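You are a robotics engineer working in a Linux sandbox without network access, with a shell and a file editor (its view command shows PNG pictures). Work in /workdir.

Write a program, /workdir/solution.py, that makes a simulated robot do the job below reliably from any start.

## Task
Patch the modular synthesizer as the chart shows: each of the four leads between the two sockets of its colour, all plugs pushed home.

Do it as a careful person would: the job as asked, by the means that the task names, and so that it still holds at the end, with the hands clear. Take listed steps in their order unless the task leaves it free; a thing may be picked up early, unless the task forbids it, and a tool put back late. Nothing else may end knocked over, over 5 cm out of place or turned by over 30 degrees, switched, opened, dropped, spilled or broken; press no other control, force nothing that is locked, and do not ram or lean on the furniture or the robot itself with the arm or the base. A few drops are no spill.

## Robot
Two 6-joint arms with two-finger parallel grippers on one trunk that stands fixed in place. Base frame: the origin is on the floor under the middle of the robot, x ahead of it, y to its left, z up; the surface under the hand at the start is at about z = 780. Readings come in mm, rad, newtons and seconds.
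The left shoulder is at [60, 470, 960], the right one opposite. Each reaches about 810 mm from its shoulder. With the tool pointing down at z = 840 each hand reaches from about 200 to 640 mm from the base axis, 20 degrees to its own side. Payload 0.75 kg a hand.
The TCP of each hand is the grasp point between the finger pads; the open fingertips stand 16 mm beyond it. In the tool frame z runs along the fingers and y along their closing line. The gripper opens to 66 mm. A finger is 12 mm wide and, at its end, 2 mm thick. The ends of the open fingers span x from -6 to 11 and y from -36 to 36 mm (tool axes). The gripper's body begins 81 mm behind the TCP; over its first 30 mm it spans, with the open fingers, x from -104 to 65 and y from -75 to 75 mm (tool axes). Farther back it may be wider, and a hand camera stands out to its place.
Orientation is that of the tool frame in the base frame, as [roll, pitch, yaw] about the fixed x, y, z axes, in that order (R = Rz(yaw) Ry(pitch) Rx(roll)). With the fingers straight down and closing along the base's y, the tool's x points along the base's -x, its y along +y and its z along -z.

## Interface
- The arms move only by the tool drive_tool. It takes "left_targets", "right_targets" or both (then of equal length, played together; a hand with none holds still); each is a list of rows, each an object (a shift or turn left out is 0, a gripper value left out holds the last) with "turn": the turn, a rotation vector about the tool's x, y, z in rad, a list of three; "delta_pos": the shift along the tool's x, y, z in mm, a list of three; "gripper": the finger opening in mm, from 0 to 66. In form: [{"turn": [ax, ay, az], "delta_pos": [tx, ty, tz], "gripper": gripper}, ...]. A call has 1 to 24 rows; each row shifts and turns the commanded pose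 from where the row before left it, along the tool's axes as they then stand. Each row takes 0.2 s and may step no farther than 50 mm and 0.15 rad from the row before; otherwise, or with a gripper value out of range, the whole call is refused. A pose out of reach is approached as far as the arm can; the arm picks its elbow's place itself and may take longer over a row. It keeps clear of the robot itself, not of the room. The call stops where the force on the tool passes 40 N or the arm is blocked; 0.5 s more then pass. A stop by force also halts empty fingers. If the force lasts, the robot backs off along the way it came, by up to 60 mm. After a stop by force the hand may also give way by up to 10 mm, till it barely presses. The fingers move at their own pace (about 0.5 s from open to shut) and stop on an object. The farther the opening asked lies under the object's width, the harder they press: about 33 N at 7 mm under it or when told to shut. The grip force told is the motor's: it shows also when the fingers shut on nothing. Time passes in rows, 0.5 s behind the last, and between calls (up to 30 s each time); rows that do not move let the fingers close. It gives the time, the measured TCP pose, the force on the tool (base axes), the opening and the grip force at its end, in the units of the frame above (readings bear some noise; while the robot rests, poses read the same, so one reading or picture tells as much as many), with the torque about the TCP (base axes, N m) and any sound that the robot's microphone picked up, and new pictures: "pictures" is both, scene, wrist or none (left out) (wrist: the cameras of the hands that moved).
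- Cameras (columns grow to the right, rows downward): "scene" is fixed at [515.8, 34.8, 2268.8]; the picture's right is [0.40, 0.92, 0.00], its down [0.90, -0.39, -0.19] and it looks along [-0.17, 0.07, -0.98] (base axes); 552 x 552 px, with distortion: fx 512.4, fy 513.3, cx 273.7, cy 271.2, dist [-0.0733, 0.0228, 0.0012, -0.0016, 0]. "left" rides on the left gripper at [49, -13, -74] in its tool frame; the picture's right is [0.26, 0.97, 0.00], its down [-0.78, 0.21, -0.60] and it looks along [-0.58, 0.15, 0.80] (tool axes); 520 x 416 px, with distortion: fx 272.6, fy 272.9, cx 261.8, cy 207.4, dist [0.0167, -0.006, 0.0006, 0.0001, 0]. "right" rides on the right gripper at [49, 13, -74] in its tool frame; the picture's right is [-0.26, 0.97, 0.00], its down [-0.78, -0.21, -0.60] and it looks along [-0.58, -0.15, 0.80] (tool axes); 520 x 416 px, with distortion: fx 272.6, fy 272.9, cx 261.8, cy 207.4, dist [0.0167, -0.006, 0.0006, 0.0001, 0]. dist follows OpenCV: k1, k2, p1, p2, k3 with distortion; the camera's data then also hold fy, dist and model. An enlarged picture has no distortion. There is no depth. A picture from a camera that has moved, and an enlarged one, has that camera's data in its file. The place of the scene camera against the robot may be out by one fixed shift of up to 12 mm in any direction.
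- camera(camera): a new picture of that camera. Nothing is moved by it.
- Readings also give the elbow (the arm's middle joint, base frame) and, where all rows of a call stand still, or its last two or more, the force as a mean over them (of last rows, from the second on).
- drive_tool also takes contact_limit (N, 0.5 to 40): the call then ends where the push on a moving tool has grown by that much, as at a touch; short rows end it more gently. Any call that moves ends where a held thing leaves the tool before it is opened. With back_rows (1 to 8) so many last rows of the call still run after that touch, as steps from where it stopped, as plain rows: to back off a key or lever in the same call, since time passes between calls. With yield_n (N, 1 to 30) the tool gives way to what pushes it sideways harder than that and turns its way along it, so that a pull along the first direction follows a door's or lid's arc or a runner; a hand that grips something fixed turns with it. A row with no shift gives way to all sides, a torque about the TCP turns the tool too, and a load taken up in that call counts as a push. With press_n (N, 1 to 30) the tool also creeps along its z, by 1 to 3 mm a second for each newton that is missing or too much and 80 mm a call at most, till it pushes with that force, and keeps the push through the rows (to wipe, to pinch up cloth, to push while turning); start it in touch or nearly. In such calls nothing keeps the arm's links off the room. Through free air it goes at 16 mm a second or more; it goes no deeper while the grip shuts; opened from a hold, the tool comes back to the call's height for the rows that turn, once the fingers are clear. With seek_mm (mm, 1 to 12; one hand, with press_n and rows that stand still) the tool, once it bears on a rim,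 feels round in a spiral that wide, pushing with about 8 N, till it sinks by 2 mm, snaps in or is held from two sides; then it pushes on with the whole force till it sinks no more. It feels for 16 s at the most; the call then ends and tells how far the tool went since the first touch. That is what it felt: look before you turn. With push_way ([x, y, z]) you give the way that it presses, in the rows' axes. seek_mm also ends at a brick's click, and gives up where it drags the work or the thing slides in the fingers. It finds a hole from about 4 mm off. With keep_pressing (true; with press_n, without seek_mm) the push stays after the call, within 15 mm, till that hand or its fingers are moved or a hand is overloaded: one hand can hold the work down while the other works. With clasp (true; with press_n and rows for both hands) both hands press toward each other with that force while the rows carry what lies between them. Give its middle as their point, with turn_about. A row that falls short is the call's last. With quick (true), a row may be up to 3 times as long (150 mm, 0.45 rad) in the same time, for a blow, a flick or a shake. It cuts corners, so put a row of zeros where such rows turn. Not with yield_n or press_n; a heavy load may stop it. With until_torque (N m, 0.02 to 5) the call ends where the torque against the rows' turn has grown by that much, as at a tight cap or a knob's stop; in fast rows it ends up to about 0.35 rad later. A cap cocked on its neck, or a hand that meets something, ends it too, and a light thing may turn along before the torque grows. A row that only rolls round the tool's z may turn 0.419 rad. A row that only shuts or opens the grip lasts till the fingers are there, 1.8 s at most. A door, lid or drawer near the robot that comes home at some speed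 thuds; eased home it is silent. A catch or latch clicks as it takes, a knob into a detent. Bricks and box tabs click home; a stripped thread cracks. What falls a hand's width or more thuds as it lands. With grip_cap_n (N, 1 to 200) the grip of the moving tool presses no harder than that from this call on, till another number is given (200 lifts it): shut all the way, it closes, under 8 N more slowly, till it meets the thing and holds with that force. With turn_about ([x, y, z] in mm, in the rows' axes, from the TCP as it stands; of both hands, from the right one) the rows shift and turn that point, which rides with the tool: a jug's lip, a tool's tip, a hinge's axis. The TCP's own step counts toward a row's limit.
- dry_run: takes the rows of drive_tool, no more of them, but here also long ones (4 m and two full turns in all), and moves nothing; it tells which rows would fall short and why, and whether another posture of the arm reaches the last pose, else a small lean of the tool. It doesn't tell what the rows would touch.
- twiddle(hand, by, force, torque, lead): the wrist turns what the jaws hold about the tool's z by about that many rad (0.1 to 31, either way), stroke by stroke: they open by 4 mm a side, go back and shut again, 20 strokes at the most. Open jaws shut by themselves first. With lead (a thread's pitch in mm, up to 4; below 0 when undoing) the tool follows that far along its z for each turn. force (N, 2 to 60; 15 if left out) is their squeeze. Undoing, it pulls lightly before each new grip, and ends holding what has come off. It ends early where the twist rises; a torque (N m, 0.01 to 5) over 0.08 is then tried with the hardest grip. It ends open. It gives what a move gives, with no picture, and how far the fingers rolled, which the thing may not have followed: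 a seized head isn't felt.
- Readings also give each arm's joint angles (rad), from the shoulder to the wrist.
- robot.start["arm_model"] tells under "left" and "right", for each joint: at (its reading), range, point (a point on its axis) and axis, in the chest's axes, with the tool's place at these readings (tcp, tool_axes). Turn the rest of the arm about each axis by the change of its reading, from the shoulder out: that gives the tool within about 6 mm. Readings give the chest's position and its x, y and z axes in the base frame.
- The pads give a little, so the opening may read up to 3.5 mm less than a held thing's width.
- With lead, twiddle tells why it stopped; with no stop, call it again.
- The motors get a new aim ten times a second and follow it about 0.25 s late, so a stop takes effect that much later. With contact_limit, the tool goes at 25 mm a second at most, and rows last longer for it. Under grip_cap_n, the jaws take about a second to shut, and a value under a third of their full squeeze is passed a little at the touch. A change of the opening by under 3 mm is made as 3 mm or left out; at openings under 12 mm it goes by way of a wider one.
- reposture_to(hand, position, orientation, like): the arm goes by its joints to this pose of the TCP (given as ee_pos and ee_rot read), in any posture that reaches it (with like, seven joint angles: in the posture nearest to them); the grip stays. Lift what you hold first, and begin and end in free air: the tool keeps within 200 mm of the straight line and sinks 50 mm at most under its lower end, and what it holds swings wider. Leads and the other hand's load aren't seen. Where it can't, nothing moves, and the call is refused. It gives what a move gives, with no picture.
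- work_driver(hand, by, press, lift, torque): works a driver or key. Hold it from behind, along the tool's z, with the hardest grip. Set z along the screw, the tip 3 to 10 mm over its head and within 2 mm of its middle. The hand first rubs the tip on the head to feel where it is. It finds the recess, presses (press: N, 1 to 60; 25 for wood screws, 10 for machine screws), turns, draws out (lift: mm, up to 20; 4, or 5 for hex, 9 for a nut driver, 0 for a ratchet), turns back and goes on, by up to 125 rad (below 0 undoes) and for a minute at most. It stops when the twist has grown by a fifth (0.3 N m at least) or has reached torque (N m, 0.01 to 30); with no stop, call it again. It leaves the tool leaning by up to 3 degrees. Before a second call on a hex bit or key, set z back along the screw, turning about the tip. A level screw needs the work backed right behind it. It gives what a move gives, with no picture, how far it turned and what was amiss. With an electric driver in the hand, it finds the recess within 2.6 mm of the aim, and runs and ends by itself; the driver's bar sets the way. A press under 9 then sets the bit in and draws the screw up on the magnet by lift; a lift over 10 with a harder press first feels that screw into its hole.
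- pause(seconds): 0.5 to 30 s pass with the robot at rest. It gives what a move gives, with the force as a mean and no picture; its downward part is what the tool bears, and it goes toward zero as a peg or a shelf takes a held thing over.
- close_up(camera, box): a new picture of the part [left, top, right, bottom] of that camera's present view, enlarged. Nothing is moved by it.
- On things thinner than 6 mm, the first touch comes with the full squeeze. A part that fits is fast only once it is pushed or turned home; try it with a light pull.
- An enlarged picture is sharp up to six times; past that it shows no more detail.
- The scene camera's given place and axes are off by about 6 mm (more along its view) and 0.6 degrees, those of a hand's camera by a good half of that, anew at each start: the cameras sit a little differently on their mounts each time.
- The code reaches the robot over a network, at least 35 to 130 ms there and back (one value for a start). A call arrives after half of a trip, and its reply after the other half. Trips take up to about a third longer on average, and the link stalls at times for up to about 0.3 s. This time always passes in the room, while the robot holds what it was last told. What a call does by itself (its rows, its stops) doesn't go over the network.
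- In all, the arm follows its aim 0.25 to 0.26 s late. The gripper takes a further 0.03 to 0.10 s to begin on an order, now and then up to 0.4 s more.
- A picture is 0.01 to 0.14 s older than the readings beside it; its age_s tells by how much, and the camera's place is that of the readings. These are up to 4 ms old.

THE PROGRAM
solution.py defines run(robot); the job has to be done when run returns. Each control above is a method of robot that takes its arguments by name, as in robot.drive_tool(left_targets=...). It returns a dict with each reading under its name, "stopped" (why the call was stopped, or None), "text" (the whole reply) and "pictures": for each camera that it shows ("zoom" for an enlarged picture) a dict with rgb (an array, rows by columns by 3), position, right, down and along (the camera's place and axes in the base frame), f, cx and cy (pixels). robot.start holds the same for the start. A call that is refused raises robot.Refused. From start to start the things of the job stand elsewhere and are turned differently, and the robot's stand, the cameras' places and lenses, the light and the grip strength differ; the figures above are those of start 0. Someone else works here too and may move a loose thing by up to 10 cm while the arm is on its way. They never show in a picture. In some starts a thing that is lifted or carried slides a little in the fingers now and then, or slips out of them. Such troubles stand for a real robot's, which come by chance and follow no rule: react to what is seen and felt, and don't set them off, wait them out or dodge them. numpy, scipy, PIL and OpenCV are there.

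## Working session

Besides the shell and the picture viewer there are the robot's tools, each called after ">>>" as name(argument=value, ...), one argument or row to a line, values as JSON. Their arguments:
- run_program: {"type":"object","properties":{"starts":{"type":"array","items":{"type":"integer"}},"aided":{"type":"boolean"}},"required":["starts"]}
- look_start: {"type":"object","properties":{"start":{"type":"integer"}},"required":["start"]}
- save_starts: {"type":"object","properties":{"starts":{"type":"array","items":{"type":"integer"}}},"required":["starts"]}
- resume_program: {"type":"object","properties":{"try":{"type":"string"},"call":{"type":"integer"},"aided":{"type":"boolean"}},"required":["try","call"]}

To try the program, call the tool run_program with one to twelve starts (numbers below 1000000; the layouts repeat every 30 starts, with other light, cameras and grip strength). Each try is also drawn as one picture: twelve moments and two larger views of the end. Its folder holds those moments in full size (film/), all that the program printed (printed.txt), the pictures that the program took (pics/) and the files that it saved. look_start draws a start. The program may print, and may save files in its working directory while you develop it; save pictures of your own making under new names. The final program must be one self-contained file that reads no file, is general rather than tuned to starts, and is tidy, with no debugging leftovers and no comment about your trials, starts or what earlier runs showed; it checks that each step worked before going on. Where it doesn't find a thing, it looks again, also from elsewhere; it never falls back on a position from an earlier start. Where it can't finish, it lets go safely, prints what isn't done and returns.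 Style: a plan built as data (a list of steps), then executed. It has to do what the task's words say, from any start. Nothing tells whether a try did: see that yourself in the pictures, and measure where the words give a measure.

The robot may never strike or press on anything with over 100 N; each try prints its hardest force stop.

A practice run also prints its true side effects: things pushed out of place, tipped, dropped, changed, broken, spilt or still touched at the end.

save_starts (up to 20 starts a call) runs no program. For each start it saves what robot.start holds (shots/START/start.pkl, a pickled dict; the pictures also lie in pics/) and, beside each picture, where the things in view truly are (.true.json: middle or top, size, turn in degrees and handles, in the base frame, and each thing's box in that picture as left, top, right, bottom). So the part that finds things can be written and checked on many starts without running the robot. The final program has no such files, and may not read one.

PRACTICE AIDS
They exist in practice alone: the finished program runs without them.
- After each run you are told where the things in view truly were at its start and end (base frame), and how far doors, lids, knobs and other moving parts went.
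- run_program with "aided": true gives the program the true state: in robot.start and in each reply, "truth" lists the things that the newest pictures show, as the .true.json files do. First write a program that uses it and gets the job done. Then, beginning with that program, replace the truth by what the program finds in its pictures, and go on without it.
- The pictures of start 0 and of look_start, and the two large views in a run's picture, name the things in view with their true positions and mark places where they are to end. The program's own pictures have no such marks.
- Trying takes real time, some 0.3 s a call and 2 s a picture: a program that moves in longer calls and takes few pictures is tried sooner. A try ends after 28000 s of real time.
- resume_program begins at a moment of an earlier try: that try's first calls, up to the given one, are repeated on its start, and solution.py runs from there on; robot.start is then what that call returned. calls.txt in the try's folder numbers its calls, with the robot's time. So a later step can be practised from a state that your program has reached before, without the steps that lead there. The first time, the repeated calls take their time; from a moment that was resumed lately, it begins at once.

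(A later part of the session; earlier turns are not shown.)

```bash
cd /workdir; cat src/a_geom.py src/b_panel.py
```

```text
"""Patches the modular synthesizer as its chart shows.

The panel's face is the yardstick: every camera is located against it, and each arm's model is fitted to that.
One hand brings a plug over its socket while the other one watches, feels the pin in and pushes it home.
The plan, at the end of this file, is a list of steps; each is checked, and tried again if it did not work.
"""

import copy
import functools
import itertools
import math
import operator
from collections import Counter, namedtuple

import cv2
import numpy as np
from scipy.optimize import least_squares
from scipy.spatial import cKDTree
from scipy.spatial.transform import Rotation

# All lengths are in mm. Poses are 4 x 4 matrices.
UP = np.array([0.0, 0.0, 1.0])
# Options are tuples that begin with their cost, or their score.
cost_of = score_of = operator.itemgetter(0)


# ---------------------------------------------------------------- geometry

def unit(v):
    v = np.asarray(v, float)
    return v / np.linalg.norm(v, axis=-1, keepdims=True)


def pose(rotation=None, position=(0, 0, 0)):
    T = np.eye(4)
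    if rotation is not None:
        T[:3, :3] = rotation
    T[:3, 3] = position
    return T


def spin(vector):
    return cv2.Rodrigues(np.asarray(vector, float))[0]


def spin_of(rotation):
    return Rotation.from_matrix(rotation).as_rotvec()


def inverse(T):
    return pose(T[:3, :3].T, -T[:3, :3].T @ T[:3, 3])


def place(T, points):
    return np.asarray(points, float) @ T[:3, :3].T + T[:3, 3]


def shifted(T, by):
    return pose(T[:3, :3], T[:3, 3] + by)


def nudged(T, step):
    """T moved by a shift (step[:3]) and a turn about its own origin (step[3:]), in world axes."""
    return pose(spin(step[3:]) @ T[:3, :3], T[:3, 3] + step[:3])


def gap(A, B):
    """The step that takes pose A to pose B."""
    return np.r_[B[:3, 3] - A[:3, 3], spin_of(B[:3, :3] @ A[:3, :3].T)]


def axes(z, x):
    z = unit(z)
    x = unit(np.asarray(x, float) - z * np.dot(x, z))
    return np.stack([x, np.cross(z, x), z], 1)


def heading(angle):
    return np.array([np.cos(angle), np.sin(angle), 0.0])


def slope(azimuth, dip):
    return heading(azimuth) * np.cos(dip) - UP * np.sin(dip)


def bearing(way):
    return np.arctan2(way[1], way[0])


def angle_between(a, b):
    return float(np.arccos(np.clip(np.dot(unit(a), unit(b)), -1, 1)))


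def from_box(points, low, high):
    """How far points are outside a box (below 0: inside)."""
    out = np.maximum(np.asarray(low) - points, points - high)
    return np.linalg.norm(np.maximum(out, 0), axis=-1) + np.minimum(out.max(-1), 0)


class View:
    """A picture, its lens and the pose of its camera."""

    def __init__(self, picture):
        self.rgb = np.ascontiguousarray(picture["rgb"])
        self.focal = np.array([picture["f"], picture.get("fy", picture["f"])], float)
        self.centre = np.array([picture["cx"], picture["cy"]], float)
        self.dist = np.array(picture.get("dist", np.zeros(5)), float)
        self.size = np.array(self.rgb.shape[1::-1])
        self.pose = pose(axes(picture["along"], picture["right"]), picture["position"])
        # How far things may seem shifted in this view, and how far a fit found them to be.
        self.doubt, self.offset = 1.5, np.zeros(3)
        # The tools' poses and openings at the time, where fingers may hide something.
        self.fingers = []

    def project(self, points, camera=None):
        q = place(inverse(self.pose if camera is None else camera), points)
        depth = np.maximum(q[..., 2], 1.0)
        x, y = np.clip(q[..., 0] / depth, -3, 3), np.clip(q[..., 1] / depth, -3, 3)
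        k1, k2, p1, p2, _ = self.dist
        r2 = np.minimum(x * x + y * y, 2.0)
        s = 1 + r2 * (k1 + k2 * r2)
        flat = np.stack([x * s + 2 * p1 * x * y + p2 * (r2 + 2 * x * x),
                         y * s + 2 * p2 * x * y + p1 * (r2 + 2 * y * y)], -1)
        return np.where(q[..., 2:] > 1.0, flat * self.focal + self.centre, -1e4)

    def ray(self, pixels):
        matrix = np.array([[self.focal[0], 0, self.centre[0]], [0, self.focal[1], self.centre[1]], [0, 0, 1]])
        flat = cv2.undistortPoints(np.asarray(pixels, float).reshape(-1, 1, 2), matrix, self.dist).reshape(np.shape(pixels))
        return unit(np.insert(flat, 2, 1, axis=-1)) @ self.pose[:3, :3].T

    def holds(self, pixels, margin=0):
        return np.all((pixels >= margin) & (pixels <= self.size - 1 - margin), -1)

    def sample(self, image, pixels):
        pixels = np.asarray(pixels, np.float32)
        return cv2.remap(image, pixels[..., 0], pixels[..., 1], cv2.INTER_LINEAR, borderMode=cv2.BORDER_REPLICATE)

    def flatten(self, image, frame, us, vs):
        """The image as it lies on the xy plane of a frame, and which part of that is in view."""
        u, v = np.meshgrid(us, vs)
        pixels = self.project(place(frame, np.stack([u, v, 0 * u], -1)))
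        return self.sample(image, pixels), self.holds(pixels)

    def search(self, image, face, step, frames, reach):
        """Where a flat face, drawn with pixels of a given size, fits best on the planes of the frames: (score, pose)."""
        us, vs = (np.arange(-half, half, step) for half in reach)
        best = (-1, None)
        for frame in frames:
            flat, _ = self.flatten(image, frame, us, vs)
            _, score, _, (i, j) = cv2.minMaxLoc(cv2.matchTemplate(flat, face, cv2.TM_CCOEFF_NORMED))
            if score > best[0]:
                middle = np.array([us[i], vs[j]]) + step * (np.array(face.shape[::-1]) - 1) / 2
                best = (score, frame @ pose(position=(*middle, 0)))
        return best

    def grey(self):
        return cv2.cvtColor(self.rgb, cv2.COLOR_RGB2GRAY).astype(np.float32)


class Chain:
    """The kinematics of one arm, from the model that the robot gives."""

    def __init__(self, model, chest):
        self.moving = [j for j, (low, high) in enumerate(model["range"]) if high > low]
        self.axes = unit(np.array(model["axis"])[self.moving] @ chest[:3, :3].T)
        self.points = place(chest, np.array(model["point"])[self.moving])
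        self.rest = np.array(model["at"])[self.moving]
        self.limits = np.array(model["range"])[self.moving]
        x, _, z = model["tool_axes"]
        self.tool = chest @ pose(axes(z, x), model["tcp"])
        self.shoulder = self.points[1]
        self.wrist = (self.tool[:3, 3] - self.points[4]) @ self.tool[:3, 2]

    def slack(self, q):
        """How far the joints are from the nearest end of their ranges."""
        return np.minimum(q - self.limits[:, 0], self.limits[:, 1] - q).min()

    def forward(self, q):
        """The tool's pose, the Jacobian and a point on each joint's axis."""
        R, t = np.eye(3), np.zeros(3)
        ways, points = np.empty((6, 3)), np.empty((6, 3))
        for j in range(6):
            ways[j], points[j] = R @ self.axes[j], R @ self.points[j] + t
            R = R @ spin(self.axes[j] * (q[j] - self.rest[j]))
            t = points[j] - R @ self.points[j]
        T = pose(R, t) @ self.tool
        return T, np.vstack([np.cross(ways, T[:3, 3] - points).T, ways.T]), points

    def solve(self, target, q):
        """The joint angles nearest to q that reach the target, or None."""
        q = np.array(q, float)
        weight = np.array([1, 1, 1, 200, 200, 200.0])
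        for _ in range(40):
            T, J, _ = self.forward(q)
            miss = gap(T, target) * weight
            if np.abs(miss).max() < 0.02:
                return q
            J = J * weight[:, None]
            step = np.linalg.solve(J.T @ J + 4 * np.eye(6), J.T @ miss)
            q = np.clip(q + step * min(1, 0.4 / np.abs(step).max()), *self.limits.T)
        return None


# ---------------------------------------------------------------- the synthesizer's panel
# Panel axes: x along the row of modules, y toward the knobs, z up; origin in the middle of its face.

DESK = 780.0
MODULE = 59.0
CASE = np.array([162.0, 67.0])
PANEL_HEIGHT = 50.0
SOCKETS = {
    "wobble sine": (-132, -12), "wobble square": (-104, -40),
    "oscillator pitch": (-73, -12), "oscillator out": (-45, -40),
    "filter in": (-14, -12), "filter sweep": (-14, -42), "filter out": (15, -27),
    "envelope gate": (45, -12), "envelope out": (73, -40),
    "output in": (104, -12), "output level": (132, -40),
}
KNOBS = [(MODULE * m, 40.0) for m in range(-2, 3)]
SCREWS = [(MODULE * m + u, v) for m in range(-2, 3) for u in (-23, 23) for v in (-58.5, 58.5)]


def facing_robot(height):
    """Level frames over the middle of the desk, for all the ways in which a thing may face the robot."""
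    return [pose(spin(UP * angle), (430, 0, height)) for angle in np.radians(np.arange(-150, -29, 3))]


class Panel:
    """Where the panel is, what it looks like, and where a camera that sees it must be."""

    SCALE = 3
    PATCH = 16
    US = np.arange(-180, 180.1, 1 / SCALE)
    VS = np.arange(-95, 95.1, 1 / SCALE)

    def __init__(self):
        self.pose = None
        u, v = np.meshgrid(self.US, self.VS)
        self.face = np.full(u.shape, 70, np.float32)
        self.face[(abs(abs(u) - MODULE) < 29) & (abs(v) < 62)] = 210
        for centres, radius, shade in ((SCREWS, 2.1, 155), (SOCKETS.values(), 4.3, 190),
                                       (SOCKETS.values(), 2.2, 25), (KNOBS, 9.5, 40), (KNOBS[::2], 7.0, 220)):
            for a, b in centres:
                self.face[np.hypot(u - a, v - b) < radius] = shade
        self.face = cv2.GaussianBlur(self.face, (0, 0), 1.0)
        self.marks = np.array(SCREWS + list(SOCKETS.values()), float)

    def socket(self, name):
        return place(self.pose, [*SOCKETS[name], 0.5])

    def search(self, view):
        """The best fit of the striped face over the desk in a wide picture: (score, pose)."""
        face = cv2.resize(self.face, None, fx=1 / (3 * self.SCALE), fy=1 / (3 * self.SCALE),
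                          interpolation=cv2.INTER_AREA)[11:-11, 11:-11]
        return view.search(view.grey(), face, 3, facing_robot(DESK + PANEL_HEIGHT), (600, 600))

    def matches(self, view, grey, reach):
        """Marks of the face, and the places on the panel's plane at which the view shows them."""
        flat, inside = view.flatten(grey, self.pose, self.US, self.VS)
        h, r = self.PATCH, int(reach * self.SCALE)
        found = []
        for mark in self.marks:
            i, j = np.round((mark - (self.US[0], self.VS[0])) * self.SCALE).astype(int)
            if not inside[j - r:j + r + 1, i - r:i + r + 1].any():
                continue
            score = cv2.matchTemplate(flat[j - h - r:j + h + r + 1, i - h - r:i + h + r + 1],
                                      self.face[j - h:j + h + 1, i - h:i + h + 1], cv2.TM_CCOEFF_NORMED)
            _, top, _, (a, b) = cv2.minMaxLoc(score)
            ci, cj = i + a - r, j + b - r
            if top < 0.6 or not (0 < a < 2 * r and 0 < b < 2 * r) or not inside[cj - h:cj + h + 1, ci - h:ci + h + 1].all():
                continue
            s = score[b - 1:b + 2, a - 1:a + 2].astype(float)
            twist = (s[0, 0] + s[2, 2] - s[0, 2] - s[2, 0]) / 4
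            curve = np.array([[s[1, 0] + s[1, 2] - 2 * s[1, 1], twist], [twist, s[0, 1] + s[2, 1] - 2 * s[1, 1]]])
            if np.linalg.eigvalsh(curve).max() > -0.002:
                continue
            fine = -np.linalg.solve(curve, [(s[1, 2] - s[1, 0]) / 2, (s[2, 1] - s[0, 1]) / 2])
            found.append((mark, mark + (np.array([a, b]) - r + np.clip(fine, -1, 1)) / self.SCALE))
        return np.array(found).reshape(-1, 2, 2)

    def locate(self, views, reach=20, doubt=(15, 15, 15, 0.08, 0.08, 0.08)):
        """Corrects the pose of the camera that took these views; returns the number of marks that agree, or 0."""
        guess = views[0].pose
        greys = [view.grey() for view in views]
        step, count = np.zeros(6), 0
        for reach in (reach, min(reach, 5), 2):
            pairs = [self.matches(view, grey, reach) for view, grey in zip(views, greys)]
            owner = np.concatenate([np.full(len(p), k) for k, p in enumerate(pairs)])
            pairs = np.concatenate(pairs)
            count = 0
            if len(pairs) < 8:
                break
            _, keep = cv2.findHomography(pairs[:, 0], pairs[:, 1], cv2.RANSAC, 0.4 + 0.05 * reach)
            if keep is None or keep.sum() < 8:
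                break
            keep = keep.ravel() > 0
            points = place(self.pose, np.pad(pairs[keep], ((0, 0), (0, 0), (0, 1))))
            groups = [(view, points[owner[keep] == k, 0], view.project(points[owner[keep] == k, 1]))
                      for k, view in enumerate(views)]

            def misses(x):
                camera = nudged(guess, x)
                return np.concatenate([(v.project(marks, camera) - seen).ravel() / 0.3 for v, marks, seen in groups]
                                      + [x / doubt])

            fit = least_squares(misses, step, loss="soft_l1", x_scale=doubt)
            step = fit.x
            count = int((np.linalg.norm(fit.fun[:-6].reshape(-1, 2), axis=1) < 3).sum())
            for view in views:
                view.pose = nudged(guess, step)
        if count < 8:
            for view in views:
                view.pose = guess
            return 0
        return count

    def locate_roughly(self, view):
        """The same for a camera whose pose may be far out: tries guesses all round it, and keeps the best."""
        given, found = view.pose, []
        for x, y in itertools.product((0, -22, 22), repeat=2):
            view.pose = shifted(given, (x, y, 0))
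            found.append((self.locate([view], 18), view.pose))
        view.pose = max(found, key=score_of)[1]

    def learn(self, views):
        """Takes the face, lettering included, from located views, and picks marks on it."""
        total, weight = np.zeros_like(self.face), np.zeros_like(self.face)
        for view in views:
            flat, inside = view.flatten(view.grey(), self.pose, self.US, self.VS)
            share = cv2.distanceTransform(inside.astype(np.uint8), cv2.DIST_L2, 3).clip(0, 60)
            total += flat * share
            weight += share
        self.face = np.where(weight > 0, total / np.maximum(weight, 1e-6), self.face).astype(np.float32)
        u, v = np.meshgrid(self.US, self.VS)
        allowed = (abs(u) < 142) & (v > -56) & (v < 18) & (weight > 0)
        for a, b in self.marks:
            allowed &= np.hypot(u - a, v - b) > 7
        corners = cv2.goodFeaturesToTrack(self.face, 120, 0.08, 5 * self.SCALE, mask=allowed.astype(np.uint8),
                                          blockSize=5 * self.SCALE)
        self.marks = np.vstack([self.marks, corners.reshape(-1, 2) / self.SCALE + (self.US[0], self.VS[0])])
```

```bash
cd /workdir; cat src/c_hand.py src/e_room.py
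```

```text
# ---------------------------------------------------------------- the robot's cameras and arms

ROBOT_BASE = (-300, -700, 0), (170, 700, 835)
FINGER_END = 16.0
# The gripper's body, its two cameras and the wrist, as boxes in the tool's axes.
HAND_BOXES = (((-35, -75, -135), (25, 75, -72)), ((-104, -25, -135), (0, 25, -86)),
              ((25, -28, -112), (66, 28, -66)), ((-42, -42, -260), (42, 42, -135)))


class Trouble(Exception):
    """A step did not work out."""


class Camera:
    """Takes whole or enlarged pictures."""

    def __init__(self, robot, name):
        self.robot, self.name = robot, name
        self.lens = View(robot.start["pictures"][name])
        self.pose = self.lens.pose

    def take(self, target=None, width=0):
        """The whole picture, or the part that is so wide at the target."""
        if target is not None:
            size = self.lens.size
            pixels = self.lens.focal[0] * width / np.linalg.norm(target - self.pose[:3, 3])
            half = size * np.clip(pixels / size[0], 1 / 6, 1) / 2
            middle = np.clip(self.lens.project(target, self.pose), half, size - half)
            box = [int(edge) for edge in (*(middle - half), *(middle + half))]
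            return View(self.robot.close_up(camera=self.name, box=box)["pictures"]["zoom"])
        return View(self.robot.camera(camera=self.name)["pictures"][self.name])

    def look(self, target=None, width=0):
        view = self.take(target, width)
        view.pose = self.pose
        return view


def finger_size(back):
    """Where a finger's two edges are and how thick it is, so far behind its end."""
    return np.maximum(-4.5 - 0.36 * back, -29), np.minimum(10 + 0.3 * back, 31), np.minimum(2 + 0.3 * back, 26)


def hidden(view, points):
    """Which points the fingers hide in a view."""
    lines = points[:, None] + unit(view.pose[:3, 3] - points)[:, None] * np.arange(0, 80.0)[:, None]
    covered = np.zeros(len(points), bool)
    for tool, opening in view.fingers:
        x, y, z = np.moveaxis(place(inverse(tool), lines), -1, 0)
        low, high, thick = finger_size(FINGER_END - z)
        out = abs(y) - opening / 2
        covered |= ((z < FINGER_END + 1) & (x > low - 1) & (x < high + 1) & (out > 0) & (out < thick + 1)).any(1)
    return covered


def level_with_fingers(points, margin):
    """Which points (tool axes) lie on the line along which the fingers close, or within a margin of it."""
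    x, z = points[..., 0], points[..., 2]
    low, high, _ = finger_size(FINGER_END - z)
    return (z > -60) & (z < FINGER_END + margin) & (x > low - margin) & (x < high + margin)


def from_hand(points, opening):
    """How far points (tool axes) are from the hand."""
    low, high, thick = finger_size(np.maximum(FINGER_END - points[..., 2], 0))
    out = opening / 2 + thick
    fingers = np.stack([low, -out, 0 * low - 72], -1), np.stack([high, out, 0 * low + FINGER_END], -1)
    return np.min([from_box(points, *box) for box in (fingers, *HAND_BOXES)], axis=0)


@functools.lru_cache(None)
def hand_shape(opening):
    """Points on the fingers, the gripper, its cameras and the wrist, in the tool's axes."""
    points = []
    for back in (0, 7, 15, 25, 36, 48, 61, 75):
        low, high, thick = finger_size(back)
        points += [(x, y * (opening / 2 + out), FINGER_END - back)
                   for x in (low, (low + high) / 2, high) for y in (-1, 1) for out in (0, thick)]
    points += itertools.product((-35, 25), range(-75, 76, 15), (-72, -110))
    points += itertools.product((-60, -82, -104), (-25, 0, 25), (-90, -110, -132))
    points += [(x, y, z) for x, z in ((40, -66), (56, -74), (66, -88), (50, -112)) for y in (-28, -10, 10, 28)]
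    points += [(42 * np.cos(k), 42 * np.sin(k), z) for k in np.arange(8) * np.pi / 4 for z in range(-135, -240, -25)]
    return np.array(points, float)


class Hand:
    """One arm. Its joints read a little wrong, so its model is fitted to what its camera sees of the panel."""

    # Unknowns: six joint offsets, the arm's place against the panel, the camera's place on the hand.
    DOUBT = np.array([0.01, 0.01, 0.01, 0.04, 0.04, 0.08, 15, 15, 4, 0.003, 0.003, 0.02, 4, 4, 4, 0.005, 0.005, 0.005])
    SIGHTING = np.array([0.4, 0.4, 0.4, 0.003, 0.003, 0.003])
    STIFFNESS = np.array([100, 190, 190, 60, 115, 40]) * 1e3
    # How far a joint's aim has to lead it before it moves (rad).
    STICKING = np.array([6, 10, 7, 2, 1.5, 2]) * 1e-3

    def __init__(self, robot, side):
        start = robot.start
        self.robot, self.side = robot, side
        self.sign = 1 if side == "left" else -1
        self.camera = Camera(robot, side)
        self.told = Chain(start["arm_model"][side], pose(np.array(start["chest axes"]).T, start["chest position"]))
        self.read(start)
        self.command, self.aims = self.reading, self.joints
        self.given_mount = inverse(self.reading) @ self.camera.pose
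        self.sag, self.sticking = np.zeros(6), self.STICKING
        self.sightings = []
        self.adjust(np.zeros(18))
        self.parked = self.parking(np.array(start["pictures"]["scene"]["position"]))

    def read(self, reply):
        self.reading = pose(Rotation.from_euler("xyz", reply[self.side + "_ee_rot"]).as_matrix(), reply[self.side + "_ee_pos"])
        rounded = np.array(reply[self.side + "_joint angles"])[self.told.moving]
        exact = self.told.solve(self.reading, rounded)
        self.joints = rounded if exact is None else exact
        self.opening = reply[self.side + "_opening"]

    def adjust(self, unknowns):
        middle = pose(position=(430, 0, 830))
        shift = nudged(middle, unknowns[6:12]) @ inverse(middle)
        chain = copy.copy(self.told)
        chain.rest = chain.rest - unknowns[:6]
        chain.axes, chain.points = chain.axes @ shift[:3, :3].T, place(shift, chain.points)
        chain.tool = shift @ chain.tool
        self.unknowns, self.chain = unknowns, chain
        self.mount = self.given_mount @ nudged(np.eye(4), unknowns[12:])

    def learn(self, camera):
        """Refits the model to one more true pose of the camera."""
        self.sightings = self.sightings[:5] + self.sightings[5:][-6:] + [(self.joints, camera)]

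        def misses(unknowns):
            self.adjust(unknowns)
            return np.concatenate([gap(self.chain.forward(q)[0] @ self.mount, seen) / self.SIGHTING
                                   for q, seen in self.sightings] + [unknowns / self.DOUBT])

        self.adjust(least_squares(misses, self.unknowns, x_scale=self.DOUBT, loss="soft_l1", f_scale=2, max_nfev=10).x)

    @property
    def tool(self):
        return self.chain.forward(self.joints)[0]

    def look(self, target=None, width=0):
        self.camera.pose = self.tool @ self.mount
        view = self.camera.take(target, width)
        crept = self.told.solve(view.pose @ inverse(self.given_mount), self.joints)
        self.joints = self.joints if crept is None else crept
        view.pose = self.tool @ self.mount
        return view

    def sees(self, point, within):
        """Whether a point is near enough and in the half of the camera's picture that the fingers leave free."""
        camera, lens = self.tool @ self.mount, self.camera.lens
        pixel = lens.project(point, camera)
        return np.linalg.norm(point - camera[:3, 3]) < within and lens.holds(pixel, 35) and pixel[1] < lens.centre[1]

    def body(self, q):
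        """Points on the whole arm."""
        T, _, joints = self.chain.forward(q)
        links = [np.linspace(joints[a], joints[b], 8) for a, b in ((1, 2), (2, 4))]
        return np.vstack([place(T, hand_shape(40)[::2]), *links])

    # -- planning

    def parking(self, eye):
        """A folded posture, turned back just so far that the arm hides nothing of the desk from an eye above."""
        def hiding(q):
            body = self.body(q)
            shadow = eye + (body - eye) * (DESK - eye[2]) / (body[:, 2:] - eye[2])
            return max(140, shadow[:, 0].max())

        return min((np.array([turn, -0.3, 1.76, 0, 1.69, 0]) for turn in (1.35, 1.5, 1.65, 1.8)), key=hiding)

    def posture(self, T):
        """Joint angles for a pose of the tool, elbow up and wrist bent, or None."""
        wrist = place(T, (0, 0, -self.chain.wrist)) - self.chain.shoulder
        if not 200 < np.linalg.norm(wrist) < 595 or np.hypot(*wrist[:2]) < 130:
            return None
        for roll in (0, -2, 2):
            q = self.chain.solve(T, [-self.sign * np.arctan2(wrist[1], wrist[0]), 0.3, 1.5, 0, 1.3, roll])
            if q is not None and q[4] > 0.25 and abs(q[3]) < 2.3 and q[2] > 0.4:
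                return q if self.chain.slack(q) > 0.1 else None
        return None

    def may_push(self, q):
        """Whether a push is allowed here. It is commanded as a lower pose, which the robot wants clear of its base."""
        points = place(self.told.forward(q + self.sag)[0], hand_shape(24))
        return from_box(points - 25 * UP, *ROBOT_BASE).min() > 14

    def viewpoints(self, target, way, distance):
        """Postures in which the camera looks along a way at the target, past the fingers."""
        ray = self.mount[:3, :3] @ unit([0, -0.4, 1])
        upright = axes(way, self.chain.shoulder - target - 300 * UP) @ axes(ray, (1, 0, 0)).T
        for roll in (0, 0.7, -0.7, 1.4, -1.4):
            turned = spin(way * roll) @ upright
            q = self.posture(pose(turned, target - way * distance - turned @ self.mount[:3, 3]))
            if q is not None:
                yield q

    def route(self, start, end, point=(0, 0, 0), pace=40):
        """Joint angles that take a point of the tool along a straight line, easing off, while the wrist turns evenly."""
        a, b = (place(self.chain.forward(q)[0], point) for q in (start, end))
        count = 2 + int(1.3 * max(np.linalg.norm(b - a) / pace, np.abs(end - start).max() / (0.003 * pace)))
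        path = []
        for share in np.sin(np.linspace(0, np.pi / 2, count + 1)[1:]):
            even = start + share * (end - start)
            turned = self.chain.forward(even)[0][:3, :3]
            q = self.chain.solve(pose(turned, a + share * (b - a) - turned @ point), even)
            path.append(even if q is None or np.abs(q - even).max() > 0.6 else q)
        return path

    # -- moving

    def send(self, path, grip=None, **limits):
        """Plays joint aims as rows; returns the text of the replies."""
        rows, text = [], ""
        for aims in path:
            step = gap(self.command, self.told.forward(aims)[0])
            count = 1 + int(max(np.linalg.norm(step[:3]) / 45, np.linalg.norm(step[3:]) / 0.13))
            for between in np.linspace(self.aims, aims, count + 1)[1:]:
                T = self.told.forward(between)[0]
                row = inverse(self.command) @ T
                rows.append({"delta_pos": row[:3, 3].tolist(), "turn": spin_of(row[:3, :3]).tolist()})
                self.command = T
            self.aims = aims
        if grip is not None:
            rows[0]["gripper"] = grip
        for first in range(0, len(rows), 24):
            reply = self.robot.drive_tool(**{self.side + "_targets": rows[first:first + 24]}, **limits)
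            self.read(reply)
            text += reply["text"]
            if reply["stopped"] or "out of reach" in reply["text"]:
                self.take_bearings()
                raise Trouble(reply["stopped"] or "a pose was out of reach")
        return text

    def take_bearings(self):
        """After a move that ended early: tells the arm to stay where it is, so that its command is known again."""
        self.command, self.aims = self.reading, self.joints
        try:
            self.read(self.robot.reposture_to(
                hand=self.side, position=self.reading[:3, 3].tolist(), like=np.insert(self.joints, 2, 0).tolist(),
                orientation=Rotation.from_matrix(self.reading[:3, :3]).as_euler("xyz").tolist()))
        except self.robot.Refused:
            pass

    def follow(self, path, grip=None, **limits):
        """Goes through joint angles, each joint's aim leading it by its friction."""
        steps = np.diff([self.joints, *path], axis=0)
        way, aims = np.zeros(6), []
        for q, step in zip(path, steps):
            way = np.clip(way + step / 0.003, -1, 1)
            aims.append(q + self.sag + way * self.sticking)
        self.send(aims, grip, **limits)
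        self.sag = self.sag + 0.7 * (path[-1] - self.joints)

    def go(self, end, point=(0, 0, 0), pace=40, grip=None):
        self.follow(self.route(self.joints, end, point, pace), grip)

    def move_by(self, shift, pace):
        """Shifts the tool, as far as it can reach."""
        ends = (self.chain.solve(shifted(self.tool, share * shift), self.joints) for share in (1, 0.6, 0.3, 0))
        self.go(next(q for q in ends if q is not None), pace=pace)

    def feel(self):
        """Rocks the joints to and fro, to find how far an aim has to lead each of them either way."""
        rock = np.array([20, -26, 24, 8, 8, 8]) * 1e-3
        middle, lags = self.joints + self.sag, []
        for shares in ((0.6, 0.9, 1), (0.2, -0.5, -0.85, -1)):
            self.send([middle + rock * share for share in shares])
            lags.append(self.aims - self.joints)
        felt = np.sign(rock) * (lags[0] - lags[1]) / 2
        self.sag = np.mean(lags, axis=0)
        self.sticking = np.r_[(self.sticking + np.clip(felt / self.STICKING, 0.4, 2) * self.STICKING)[:3] / 2, self.STICKING[3:]]
        return felt

    def edge(self, T, point, push=0, gain=0.8):
        """A small step toward a pose, with the joints set to bear a downward push (N) at a point of the tool."""
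        wanted = self.chain.solve(T, self.joints)
        if wanted is None:
            raise Trouble("a pose is out of reach")
        now, J, _ = self.chain.forward(self.joints)
        sinking = -(J[2] + np.cross(J[3:].T, now[:3, :3] @ point)[:, 2])
        change = wanted - self.joints
        expected = self.joints + gain * change
        text = self.send([expected + self.sag + self.sticking * np.clip(change / 0.002, -1, 1) + push * sinking / self.STIFFNESS])
        if not push:
            self.sag = self.sag + 0.3 * np.clip(expected - self.joints, -0.006, 0.006)
        return text

    def rest(self, grip=None):
        """Takes the push off the joints and, if told, works the fingers."""
        self.send([self.joints + self.sag] * (2 if grip is None else 5), grip)


# ---------------------------------------------------------------- the chart and the other things on the desk

class Chart:
    """The card that leans on the desk. It shows the panel's sockets, coloured where a lead goes."""

    HALF = np.array([160.0, 102.0])
    LEAN = pose(spin([np.radians(32), 0, 0]))
    HEIGHT = 55.0

    def __init__(self):
        self.pose = None
        # How well it fitted the scene camera's picture when it was found.
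        self.match = 0

    @staticmethod
    def dot(socket):
        u, v = SOCKETS[socket]
        return np.array([1.03 * u - 0.5, 1.27 * v - 15, 0])

    def face(self, step):
        u, v = np.meshgrid(np.arange(-185, 185.1, step), np.arange(-127, 127.1, step))
        face = np.where((abs(u) < self.HALF[0]) & (abs(v) < self.HALF[1]), 5.3, 4.0)
        face[(abs(abs(abs(u) - 61) - 61) < 29.5) & (v > -95) & (v < 66)] = 5.0
        return cv2.GaussianBlur(face.astype(np.float32), (0, 0), 0.7)

    def fits(self, view, levels, step, reach):
        """The best fit of the card where it leans on each of the level frames, best first: (score, pose)."""
        image, face, eye, found = np.log(view.rgb[..., 2].astype(np.float32) + 30), self.face(step), view.pose[:3, 3], []
        for level in levels:
            score, T = view.search(image, face, step, [level @ self.LEAN], reach)
            sight = T[:3, 3] - eye
            found.append((score, pose(T[:3, :3], eye + sight * (DESK + self.HEIGHT - eye[2]) / sight[2])))
        return sorted(found, key=score_of, reverse=True)

    def candidates(self, view):
        """The few places on the desk at which a view shows something like the card."""
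        levels = [level @ pose(position=(0, back, 0))
                  for level in facing_robot(DESK + self.HEIGHT)[::2] for back in range(-420, 421, 35)]
        found = []
        for _, T in self.fits(view, levels, 5, (1000, 170)):
            if all(np.linalg.norm((T - other)[:3, 3]) > 150 for other in found):
                found.append(T)
        return found[:3]

    def refine(self, view, T):
        """The best fit near a pose: (score, pose)."""
        for step, turn in ((3, 0.05), (1.5, 0.012)):
            levels = [nudged(T @ inverse(self.LEAN), (0, 0, 0, 0, 0, turn * k)) for k in range(-3, 4)]
            score, T = self.fits(view, levels, step, (230, 200))[0]
        return score, T

    def read(self, view, T):
        """The two sockets of each colour on a card at about this pose, or None if the view does not show them."""
        us, vs = np.arange(-170, 170), np.arange(-100, 10)
        colours = np.stack([tint(view, colour) > 0 for colour in COLOURS], -1).astype(np.float32)
        covered = cv2.blur(view.flatten(colours, T, us, vs)[0], (9, 9))
        # The pattern of sockets is slid, turned and stretched till most colour lies on it.
        slides = range(-12, 13, 2)
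        u, v, turn, stretch = np.array(list(itertools.product(slides, slides, np.arange(-2, 3) / 50, (0.97, 1, 1.03)))).T[..., None]
        across, up, _ = np.array([self.dot(socket) for socket in SOCKETS]).T
        shares = covered[np.round(up + v + turn * across - vs[0]).astype(int), np.round(stretch * across + u - us[0]).astype(int)]
        best = shares[np.sort(shares, 1)[:, -2:].sum((1, 2)).argmax()]
        pairs = {colour: list(itertools.compress(SOCKETS, best[:, k] > 0.6)) for k, colour in enumerate(COLOURS)}
        return pairs if all(len(pair) == 2 for pair in pairs.values()) else None


def from_post(points, foot, radius, height):
    across = np.linalg.norm(points[..., :2] - foot[:2], axis=-1)
    return from_box(np.stack([across, points[..., 2] - foot[2]], -1), (-radius, -99), (radius, height))


class Room:
    """What a hand has to keep clear of."""

    STEP = 4.0
    XS, YS = np.arange(100, 900, STEP), np.arange(-900, 900, STEP)
    # Other gear on the desk is taken to be this high.
    GEAR_HEIGHT = 70.0

    def __init__(self, panel, chart):
        self.panel, self.chart = panel, chart
        self.from_gear = None
        # The x of the desk's front edge.
        self.edge = 0
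        # The sockets in which plugs stand, with their colours.
        self.filled = {}
        # Points along the cords that start from those plugs, but for the lead in hand.
        self.cords = np.empty((0, 3))

    def survey(self, view):
        """Maps all that covers the desk's wood, but for the synthesizer, the chart and the leads."""
        a, b = hues(view.rgb)
        brown, glare = (b - a > -0.1) & (b - 1.5 * a < 0.22), view.rgb[..., 0] > 251
        wood = brown & (glare | (a > 0.43 * np.median(a[brown & (a > 0.2) & (view.rgb[..., 0] > 100)])))
        x, y = np.meshgrid(self.XS, self.YS)
        gear = np.ones(x.shape, bool)
        for height in (35, 0):
            points = np.stack([x, y, np.full(x.shape, DESK + height)], -1)
            bare = view.sample(wood.astype(np.float32), view.project(points)) > 0.5
            sight = unit(view.pose[:3, 3] - points)
            known = np.min([self.from_known(points + sight * length) for length in range(0, 121, 15)], axis=0) < 12
            gear &= ~bare & ~known
        kernel = cv2.getStructuringElement(cv2.MORPH_ELLIPSE, (5, 5))
        open_desk = cv2.morphologyEx(bare.astype(np.uint8), cv2.MORPH_OPEN, kernel, iterations=2)
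        self.edge = np.percentile(self.XS[open_desk[abs(self.YS) < 450].argmax(1)], 35)
        gear = (gear & (x > self.edge + 15)).astype(np.uint8)
        # What is no wider than a plug with its shadow is not gear.
        for operation, times in ((cv2.MORPH_OPEN, 1), (cv2.MORPH_CLOSE, 1), (cv2.MORPH_OPEN, 2), (cv2.MORPH_CLOSE, 3)):
            gear = cv2.morphologyEx(gear, operation, kernel, iterations=times)
        self.from_gear = self.STEP * (cv2.distanceTransform(1 - gear, cv2.DIST_L2, 5) - cv2.distanceTransform(gear, cv2.DIST_L2, 5))

    def from_known(self, points):
        on_panel = place(inverse(self.panel.pose), points)
        on_chart = place(inverse(self.chart.pose), points)
        footprint = place(self.chart.LEAN, on_chart)
        half = self.chart.HALF * (1, self.chart.LEAN[1, 1])
        chart = np.maximum(on_chart[..., 2], from_box(footprint, (*-half, -99), (*half, self.chart.HEIGHT)))
        return np.minimum(from_box(on_panel, (*-CASE, -99), (*CASE, 0)), chart)

    def from_desk(self, points):
        """How far points are from the desk. In front of its edge there is some room below its top."""
        ahead, above = self.edge - 8 - points[..., 0], points[..., 2] - DESK
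        return np.minimum(np.maximum(ahead, above), above + 90)

    def solid(self, points):
        return (self.from_known(points) < -2) | (points[..., 2] < DESK - 2) & (points[..., 0] > self.edge + 12)

    def from_cords(self, points):
        return cKDTree(self.cords).query(points)[0]

    def from_arches(self, points):
        """How far points are from the space in which cords arch."""
        space = from_box(place(inverse(self.panel.pose), points), (-240, -110, -99), (240, 90, 120))
        return np.minimum(space, self.from_cords(points) - 22)

    def lookup(self, grid, points):
        cells = np.round((points[..., :2] - (self.XS[0], self.YS[0])) / self.STEP).astype(int)
        return grid[cells[..., 1].clip(0, len(self.YS) - 1), cells[..., 0].clip(0, len(self.XS) - 1)]

    def caught(self, cords):
        """For the traces from the ends of a loose lead, after how many points each runs in under other gear, or None."""
        broken = all(len(cord) * CORD_STEP < CORD - 20 for cord in cords)
        for cord in cords:
            outside = np.where(cord[:, 2] < DESK + 15, self.lookup(self.from_gear, cord), np.inf)[:int(CORD / CORD_STEP)]
            if broken and outside[-1] < 40:
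                yield len(cord)
            else:
                yield 1 + np.argmax(outside < 5) if outside.min() < -3 else None

    def away_from_gear(self, point):
        rows, columns = np.nonzero(self.from_gear < 0)
        steps = point[:2] - np.stack([self.XS[columns], self.YS[rows]], 1)
        return heading(bearing(steps[np.linalg.norm(steps, axis=1) < 110].sum(0)))

    def clearance(self, points, but=None):
        """How far points are from all things, but for the plug in the socket named."""
        across, above = self.lookup(self.from_gear, points), points[..., 2] - DESK - self.GEAR_HEIGHT
        gear = np.hypot(np.maximum(across, 0), np.maximum(above, 0)) + np.minimum(np.maximum(across, above), 0)
        posts = [from_post(points, foot, 10, 17) for foot in place(self.panel.pose, np.pad(KNOBS, ((0, 0), (0, 1))))]
        posts += [from_post(points, self.panel.socket(socket), radius, height)
                  for socket in self.filled if socket != but for radius, height in ((RADIUS, 26), (2.5, 42))]
        return np.min([self.from_desk(points), self.from_known(points), gear, from_box(points, *ROBOT_BASE), *posts], axis=0)
```

```bash
cd /workdir; cat src/d_plug.py
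```

```text
# ---------------------------------------------------------------- plugs
# Places on a plug are counted back from the tip of its pin.

COLOURS = ("red", "green", "yellow", "blue")
PIN, MIDDLE, LENGTH = 14.0, 27.0, 51.0
RADIUS, PIN_RADIUS = 5.5, 1.75
CORD, CORD_STEP = 300.0, 5.0  # the length of a cord from tail to tail, and the steps in which it is traced
UNSEEN = -0.3  # the evidence for a cord at a place that a view does not show


def radius_at(places):
    return np.interp(places, (38, 42, LENGTH), (RADIUS, 4.0, 2.8))


def hues(rgb):
    """Red over green and green over blue, as logarithms: shade changes them little."""
    logs = np.log(cv2.GaussianBlur(rgb.astype(np.float32), (0, 0), 0.8) + 8)
    return logs[..., 0] - logs[..., 1], logs[..., 1] - logs[..., 2]


def tint(view, colour):
    """How far each pixel has a lead's colour (up to 1) or lacks it (down to -1)."""
    a, b = hues(view.rgb)
    tests = {"red": (a - 0.75 * b - 0.3, 5 * b + 0.25),
             "yellow": (b - 1.5 * a - 0.36, 3 * a + 0.1),
             "green": (-a - 0.05, 1.5 * b + 0.2 * a - 0.25),
             "blue": (-b - 0.2, 0.05 - a)}
    return np.clip(np.minimum(*tests[colour]) / 0.25, -1, 1)


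def thickness(view, colour, near):
    """How deep each pixel lies inside the colour, or outside it (below 0), in mm at the distance of a point."""
    scale = view.focal[0] / place(inverse(view.pose), near)[2]
    kernel = np.ones((1 + 2 * int(0.8 * scale),) * 2, np.uint8)
    strength = np.ptp(cv2.GaussianBlur(view.rgb, (0, 0), 0.8), axis=2) * (tint(view, colour) > 0)
    # Colour bleeds into a grey ground, so the edge is where it has fallen to half.
    mask = (strength > 0.5 * cv2.dilate(strength, np.ones((5, 5), np.uint8))).astype(np.uint8)
    mask = cv2.morphologyEx(mask, cv2.MORPH_CLOSE, kernel)
    return (cv2.distanceTransform(mask, cv2.DIST_L2, 5) - cv2.distanceTransform(1 - mask, cv2.DIST_L2, 5)) / scale, scale


def blobs(view, colour, near):
    """Pixels in the middle of patches of a colour that are as thick and as long as a plug."""
    depth, scale = thickness(view, colour, near)
    count, labels, stats, _ = cv2.connectedComponentsWithStats((depth > 3.2).astype(np.uint8))
    found = []
    for k in range(1, count):
        rows, columns = np.nonzero(labels == k)
        weight = depth[rows, columns] - 3.2
        if 0.6 < weight.max() < 5.5 and stats[k, 2:4].max() < 75 * scale:
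            found.append(np.average([columns, rows], axis=1, weights=weight ** 2))
    return found


def outline(middles, ways, eye, spacing):
    """Points on the outlines of plugs as an eye sees them, the outward ways there, their places and their worth."""
    middles, ways = middles[..., None, :], ways[..., None, :]
    sight = unit(middles - eye)
    side = unit(np.cross(ways, sight) + 1e-9)
    facing = np.sum(ways * sight, -1, keepdims=True)
    slant = np.sqrt(1.000001 - facing ** 2)
    ahead = np.cross(ways, side) * np.where(facing > 0, 1, -1)
    along, rim = np.arange(PIN + 2, LENGTH - 1, spacing), np.arange(0.45, 1.3, spacing / 12)
    rear = rim[rim > 0.7]
    places = np.tile(np.r_[along, np.full(len(rim), PIN), np.full(len(rear), 38)], 2)[:, None]
    turn = np.r_[np.full(len(along), np.pi / 2), rim, np.pi - rear]
    turn = np.r_[turn, -turn][:, None]
    points = middles + ways * (MIDDLE - places) + radius_at(places) * (np.cos(turn) * ahead + np.sin(turn) * side)
    outward = unit(np.cos(turn) * np.cross(sight, side) + np.sin(turn) * np.maximum(abs(facing), 1e-3) * side)
    worth = np.where(places > 38, np.clip(((places - 36) * slant - 2.5) / 2, 0, 1), 1.0)
    worth = np.where(np.cos(turn) < -0.1, np.clip((0.45 - slant) / 0.1, 0, 1), worth)
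    return points, outward, places[:, 0], worth[..., 0]


class Plug:
    """A plug's middle, and the way that its pin points."""

    def __init__(self, middle, way):
        self.middle, self.way = np.array(middle, float), unit(way)

    def at(self, places):
        return self.middle + np.multiply.outer(MIDDLE - np.asarray(places, float), self.way)

    def moved(self, T):
        return Plug(place(T, self.middle), T[:3, :3] @ self.way)

    def distance(self, points):
        places = np.clip(MIDDLE - (points - self.middle) @ self.way, 0, LENGTH)
        return np.linalg.norm(points - self.at(places), axis=-1) - RADIUS

    @staticmethod
    def likeliest(views, colour, middles, ways, handicap=0):
        """Of many plugs, the one whose outline best matches the views."""
        score = np.zeros(len(ways)) - handicap
        for view in views:
            image = tint(view, colour)
            points, outward, _, worth = outline(middles, ways, view.pose[:3, 3], 3)
            step = view.sample(image, view.project(points - 2.2 * outward)) - view.sample(image, view.project(points + 2.5 * outward))
            score += (step * worth).sum(1) / worth.sum(1)
        return Plug(middles[np.argmax(score)], ways[np.argmax(score)])

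    @staticmethod
    def guess(views, colour, middles):
        """The plug that best matches the views, with its middle near one of the given points."""
        fat = sum(view.sample(thickness(view, colour, middles[0])[0], view.project(middles)[None])[0].clip(-8, 5)
                  for view in views)
        k = np.arange(500)
        rise, round_ = 1 - (2 * k + 1) / 500, k * 2.39996
        ways = np.stack([np.sqrt(1 - rise ** 2) * np.cos(round_), np.sqrt(1 - rise ** 2) * np.sin(round_), rise], 1)
        middles = np.concatenate([middles[np.argmax(fat)] + shift * ways for shift in (-5, -2.5, 0, 2.5, 5)])
        # A plug may hang with its pin down, but hardly stands on its tail.
        return Plug.likeliest(views, colour, middles, np.tile(ways, (5, 1)), len(views) * np.tile(rise - 0.4, 5).clip(0))

    @staticmethod
    def find(views, colour, middles):
        """That guess, fitted, and the shares of its outline that agree."""
        fits = [Plug.guess(views, colour, middles).fit(views, colour)]
        plug, shares = fits[0]
        if 0.35 < np.median(shares) < 0.8:
            fits.append(plug.search(views, colour, MIDDLE, [*2 * np.eye(3), 5 * plug.way], 0.12 * np.eye(3)).fit(views, colour))
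        return max(fits, key=lambda fit: sum(fit[1]))

    def search(self, views, colour, pivot, shifts, turns):
        """The best match among plugs that are shifted, and turned about a place, by shares of the given vectors."""
        plug, random = self, np.random.default_rng(0)
        for scale in (1, 0.3):
            shares = random.normal(0, scale, (8000, len(shifts) + len(turns)))
            ways = Rotation.from_rotvec(shares[:, len(shifts):] @ np.array(turns)).apply(plug.way)
            middles = plug.at(pivot) + shares[:, :len(shifts)] @ np.array(shifts) + (pivot - MIDDLE) * ways
            plug = Plug.likeliest(views, colour, middles, ways, 0.03 * (shares ** 2).sum(1))
        return plug

    def edges(self, view, image, reach):
        """The outline's outward ways and places, how far outside it the colour's edge is, its worth, and how sure the edge is."""
        points, outward, places, worth = outline(self.middle + view.offset, self.way, view.pose[:3, 3], 1.25)
        steps = np.arange(-reach - 1, reach + 1.05, 0.1)
        pixels = view.project(points[:, None] + steps[:, None] * outward[:, None])
        sums = np.cumsum(view.sample(image, pixels), 1)
        drop = (2 * sums[:, 10:-10] - sums[:, :-20] - sums[:, 20:]) / 10
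        best = drop.argmax(1)
        worth = worth * view.holds(pixels).all(1) * ~hidden(view, points + 0.5 * outward)
        sure = np.clip(drop.max(1) / 0.7, 0, 1) ** 2 * (best > 0) * (best < drop.shape[1] - 1)
        return outward, places, steps[10 + best] + 0.05, worth, sure

    def pin_edges(self, view, reach):
        """The same for the bare pin, whose two edges are sought as a pair."""
        places = np.arange(2, PIN - 1)
        points, sight = self.at(places) + view.offset, unit(self.at(PIN) - view.pose[:3, 3])
        side = np.cross(self.way, sight)
        seen = ((PIN - places) * np.linalg.norm(side) > 1 + RADIUS * (self.way @ sight)) & ~hidden(view, points)
        side = unit(side)
        steps = np.arange(-reach - PIN_RADIUS - 0.4, reach + PIN_RADIUS + 0.45, 0.1)
        pixels = view.project(points[:, None] + steps[:, None] * side)
        seen &= view.holds(pixels).all(1)
        shades = np.log(view.sample(view.rgb, pixels) + 20.0)
        contrast = np.linalg.norm(shades[:, 8:] - shades[:, :-8], axis=2)[seen].sum(0) / max(seen.sum(), 4)
        width = round(20 * PIN_RADIUS)
        both = np.sqrt(contrast[width:] * contrast[:-width])
        best = both.argmax()
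        sure = np.clip(both[best] / 0.4, 0, 1) ** 2 * (0 < best < len(both) - 1)
        return np.tile(side, (len(places), 1)), places, np.full(len(places), 0.1 * best - reach), 1.0 * seen, np.full(len(places), sure)

    def fit(self, views, colour, doubt=(6, 0.4), ties=()):
        """The plug fitted to its outlines, and for each view the share of the outline that agrees.

        A tie (place, way, doubt) holds that place on the plug from moving along the way."""
        plug, images = self, [tint(view, colour) for view in views]
        # Unknowns: the plug's shift and turn; for each view, its offset and how much wider it shows the colour.
        prior = np.diag(1 / np.r_[[doubt[0]] * 3, [doubt[1]] * 3, np.concatenate([[view.doubt] * 3 + [0.3] for view in views])])
        prior = np.vstack([prior] + [np.r_[way, (way - self.way * (way @ self.way)) * (MIDDLE - where), np.zeros(4 * len(views))] / slack
                                     for where, way, slack in ties])
        prior, unknowns = prior.T @ prior, np.zeros(prior.shape[1])
        for view in views:
            view.offset = np.zeros(3)
        for reach in (4, 3, 2, 1.5, 1.2, 1.2):
            rows, misses, worths, weights = [], [], [], []
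            for k, (view, image) in enumerate(zip(views, images)):
                parts = [plug.edges(view, image, reach)] + ([plug.pin_edges(view, reach)] if reach <= 2 else [])
                outward, places, found, worth, sure = (np.concatenate(part) for part in zip(*parts))
                row = np.zeros((len(found), len(unknowns)))
                row[:, :3] = row[:, 6 + 4 * k:9 + 4 * k] = outward
                row[:, 3:6] = (outward - np.outer(outward @ plug.way, plug.way)) * (MIDDLE - places)[:, None]
                row[:, 9 + 4 * k] = places >= PIN
                rows.append(row)
                misses.append(found - row[:, 9 + 4 * k] * unknowns[9 + 4 * k])
                worths.append(worth * (places >= PIN))
                weights.append(worth * sure)
            A, b, weight = np.vstack(rows), np.concatenate(misses), np.concatenate(weights)
            step = np.zeros(len(unknowns))
            for width in np.geomspace(reach, 0.25 + reach / 6, 5):
                w = weight / (1 + ((A @ step - b) / width) ** 2) ** 2 / 0.6 ** 2
                step = np.linalg.solve(A.T @ (A * w[:, None]) + prior, A.T @ (w * b) - prior @ unknowns)
            unknowns = unknowns + step
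            plug = Plug(self.middle + unknowns[:3], self.way + unknowns[3:6])
            for k, view in enumerate(views):
                view.offset = unknowns[6 + 4 * k:9 + 4 * k]
        return plug, [float(np.sum(w * (abs(row @ step - miss) < 0.5) * (worth > 0)) / max(worth.sum(), 20))
                      for row, miss, worth, w in zip(rows, misses, worths, weights)]


def cord_evidence(view, colour, near):
    """How well each pixel of a view bears out that a cord passes there."""
    evidence = np.clip(thickness(view, colour, near)[0] + 1.5, -4, 3)
    coarse = np.stack(np.meshgrid(*(np.linspace(0, size - 1, 64) for size in view.size)), -1)
    fingers = hidden(view, view.pose[:3, 3] + 125 * view.ray(coarse).reshape(-1, 3)).reshape(64, 64).astype(np.uint8)
    fingers = cv2.resize(cv2.dilate(fingers, np.ones((3, 3), np.uint8)), view.rgb.shape[1::-1])
    return np.where(fingers, np.maximum(evidence, UNSEEN), evidence)


def trace(views, colour, plug, solid):
    """Points along a plug's cord as far as the views agree on it. Solid tells which points lie in things that hide it."""
    images = [cord_evidence(view, colour, plug.middle) for view in views]
    bends = np.array([(0, 0)] + [0.15 * ring * heading(k * np.pi / 3 / ring)[:2] for ring in (1, 2, 3) for k in range(6 * ring)])
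    own = plug.at(np.arange(1, LENGTH + 1, CORD_STEP))
    paths, ways, scores, best = own[None], -plug.way[None], np.zeros(1), (0, own)
    for _ in range(int((CORD + LENGTH) / CORD_STEP)):
        across = unit(np.cross(ways, (0.53, 0.29, 0.1)))
        ways = unit(ways[:, None] + bends @ np.stack([across, np.cross(ways, across)], 1))
        points = paths[:, -1:] + CORD_STEP * ways
        scores = scores[:, None] - 8 * (bends ** 2).sum(1) - 20 * solid(points)
        # The cord of a plug that lies flat is likelier on the desk than in the air.
        scores = scores - 0.6 * (abs(plug.way[2]) < 0.12) * (points[..., 2] > DESK + 12)
        matches = []
        for view, image in zip(views, images):
            pixels = view.project(points)
            sight = unit(view.pose[:3, 3] - points)
            behind = solid(points + np.multiply.outer((6, 20, 40), sight)).any(0)
            match = np.where(view.holds(pixels) & ~behind, view.sample(image, pixels), UNSEEN)
            # Pixels that the path has used already prove nothing, nor does a step along the line of sight.
            apart = np.linalg.norm(np.cross(paths[:, :-3] - paths[:, -1:], sight[:, :1]), axis=2).min(1, keepdims=True)
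            fresh = np.minimum(1, 1.4 * np.linalg.norm(np.cross(ways, sight), axis=2)) * (apart > 5)
            matches.append(np.minimum(match, match * fresh))
        # Where there are views to spare, something may be in the way in one of them.
        worst = np.minimum(np.min(matches, 0), 0)
        scores = scores + np.sum(matches, 0) + (0.5 if len(views) < 4 else -0.6) * worst - 1
        order = np.argsort(-scores, axis=None)[:3000]
        _, first = np.unique(np.round(points.reshape(-1, 3)[order] / 1.5), axis=0, return_index=True)
        rows, columns = np.unravel_index(order[np.sort(first)[:250]], scores.shape)
        paths = np.concatenate([paths[rows], points[rows, columns, None]], 1)
        ways, scores = ways[rows, columns], scores[rows, columns]
        best = max(best, (scores[0], paths[0]), key=score_of)
    return best[1][len(own) - 1:]
```

```bash
cd /workdir; grep -n -i "green" runs/059_start237/printed.txt | head -30 | cut -c1-260; cat w/rear.py | head -40; cat w/rear2.py | head -60
```

```text
1:patch green wobble sine: the green lead is not in the fingers
2:patch green wobble sine: the green plug cannot be taken as it lies
3:patch green wobble sine: the green plug cannot be taken as it lies
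4:patch green wobble sine: the green plug cannot be taken as it lies
5:patch green wobble sine: the green plug cannot be taken as it lies
6:patch green wobble sine: the green plug cannot be taken as it lies
7:patch green wobble sine: the green plug cannot be taken as it lies
import sys;sys.path.insert(0,'/workdir/w')
import lib
from lib import *
import time
job=pickle.load(open('/workdir/runs/059_start237/job0664.pkl','rb'));P=job.planner;P.picked=[];P.laid=[]
plug=Plug([-125.1,82.2,-45],[-.99,.13,0]).moved(job.panel.pose);print(plug.middle,plug.way)
hand=job.hands[0];lowest = axes(plug.way, -UP + 1e-3)
for op in (24,19,16):
  res=[]
  for side,deg,roll,depth in itertools.product((1,-1),(30,38,45,52,60,75,90),range(-45,46,5),(6.5,4.5,3)):
    held,under=hold(side,deg,depth);T=tool_for(held,under,plug,lowest@heading(np.radians(roll)))
    r=min(P.roominess(shifted(T,l*rising(T)),op) for l in (2.5,30))
    if r>-.5:
        q=hand.posture(T);res.append((round(r,2),side,deg,roll,depth,q is not None, None if q is None else round(P.strain(hand,q),1)))
  res.sort(reverse=True);print(op,res[:4]);print('   reach',[r for r in res if r[5]][:6])
anchor=job.anchor('green');pl=P.resting_places(anchor,'wobble sine',anchor);print(len(pl),[(round(c,1),place(inverse(job.panel.pose),t).round()) for c,t,a in sorted(pl,key=cost_of)[:4]])
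import sys;sys.path.insert(0,'/workdir/w')
import lib
from lib import *
import time,glob,json,os
d='/workdir/runs/059_start237'
job=pickle.load(open(d+'/job0723.pkl','rb'));P=job.planner;P.picked=[];P.laid=[]
fs=sorted(glob.glob(d+'/pics/*.png'),key=lambda f:int(os.path.basename(f).split('_')[0]))
sc=[k for k,f in enumerate(fs) if 'scene' in f];print(len(sc))
k=sc[-6];views=[]
for f in fs[k-5:k]:
    j=json.load(open(f[:-3]+'json'));j['rgb']=cv2.imread(f)[...,::-1];v=View(j)
    if v.pose[2,3]>1800: v.pose=job.scene.pose
    else:
        best=[]
        for h in job.hands:
            T=v.pose@inverse(h.given_mount);q=h.posture(T)
            if q is not None:
                q=h.told.solve(T,q);best.append((-h.sign*T[1,3],h,q))
        _,h,q=min(best,key=cost_of);T=h.chain.forward(q)[0];v.pose=T@h.mount;v.fingers=[(T,50)]
    views.append(v)
anchor=job.anchor('green');start=standing(anchor,-PIN);cord=trace(views,'green',start,job.room.solid)
sheet('/tmp/a.png',[draw_cord(v,cord,320) for v in views],5);pickle.dump((job,cord),open('/tmp/rear.pkl','wb'))
I=inverse(job.panel.pose);pl=P.resting_places(anchor,'wobble sine',anchor)
for h in cord_handles(cord,job.room.cords,True,None):
    c=sorted((p[0],hand.side[0],s,dg) for hand in job.hands for s in (-1,1) for dg in (30,45,60,75,90) for p in P.picks(hand,h,s,dg))
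    held,under=hold(1,75);g=Grasp(0,None,h,held,under,None)
    print(h.behind,place(I,h.plug.middle).round(),h.plug.way,len(c),[('%.1f'%x[0],*x[1:]) for x in c[:3]],'ends',len(P.lay_downs(g,pl,anchor)))
```

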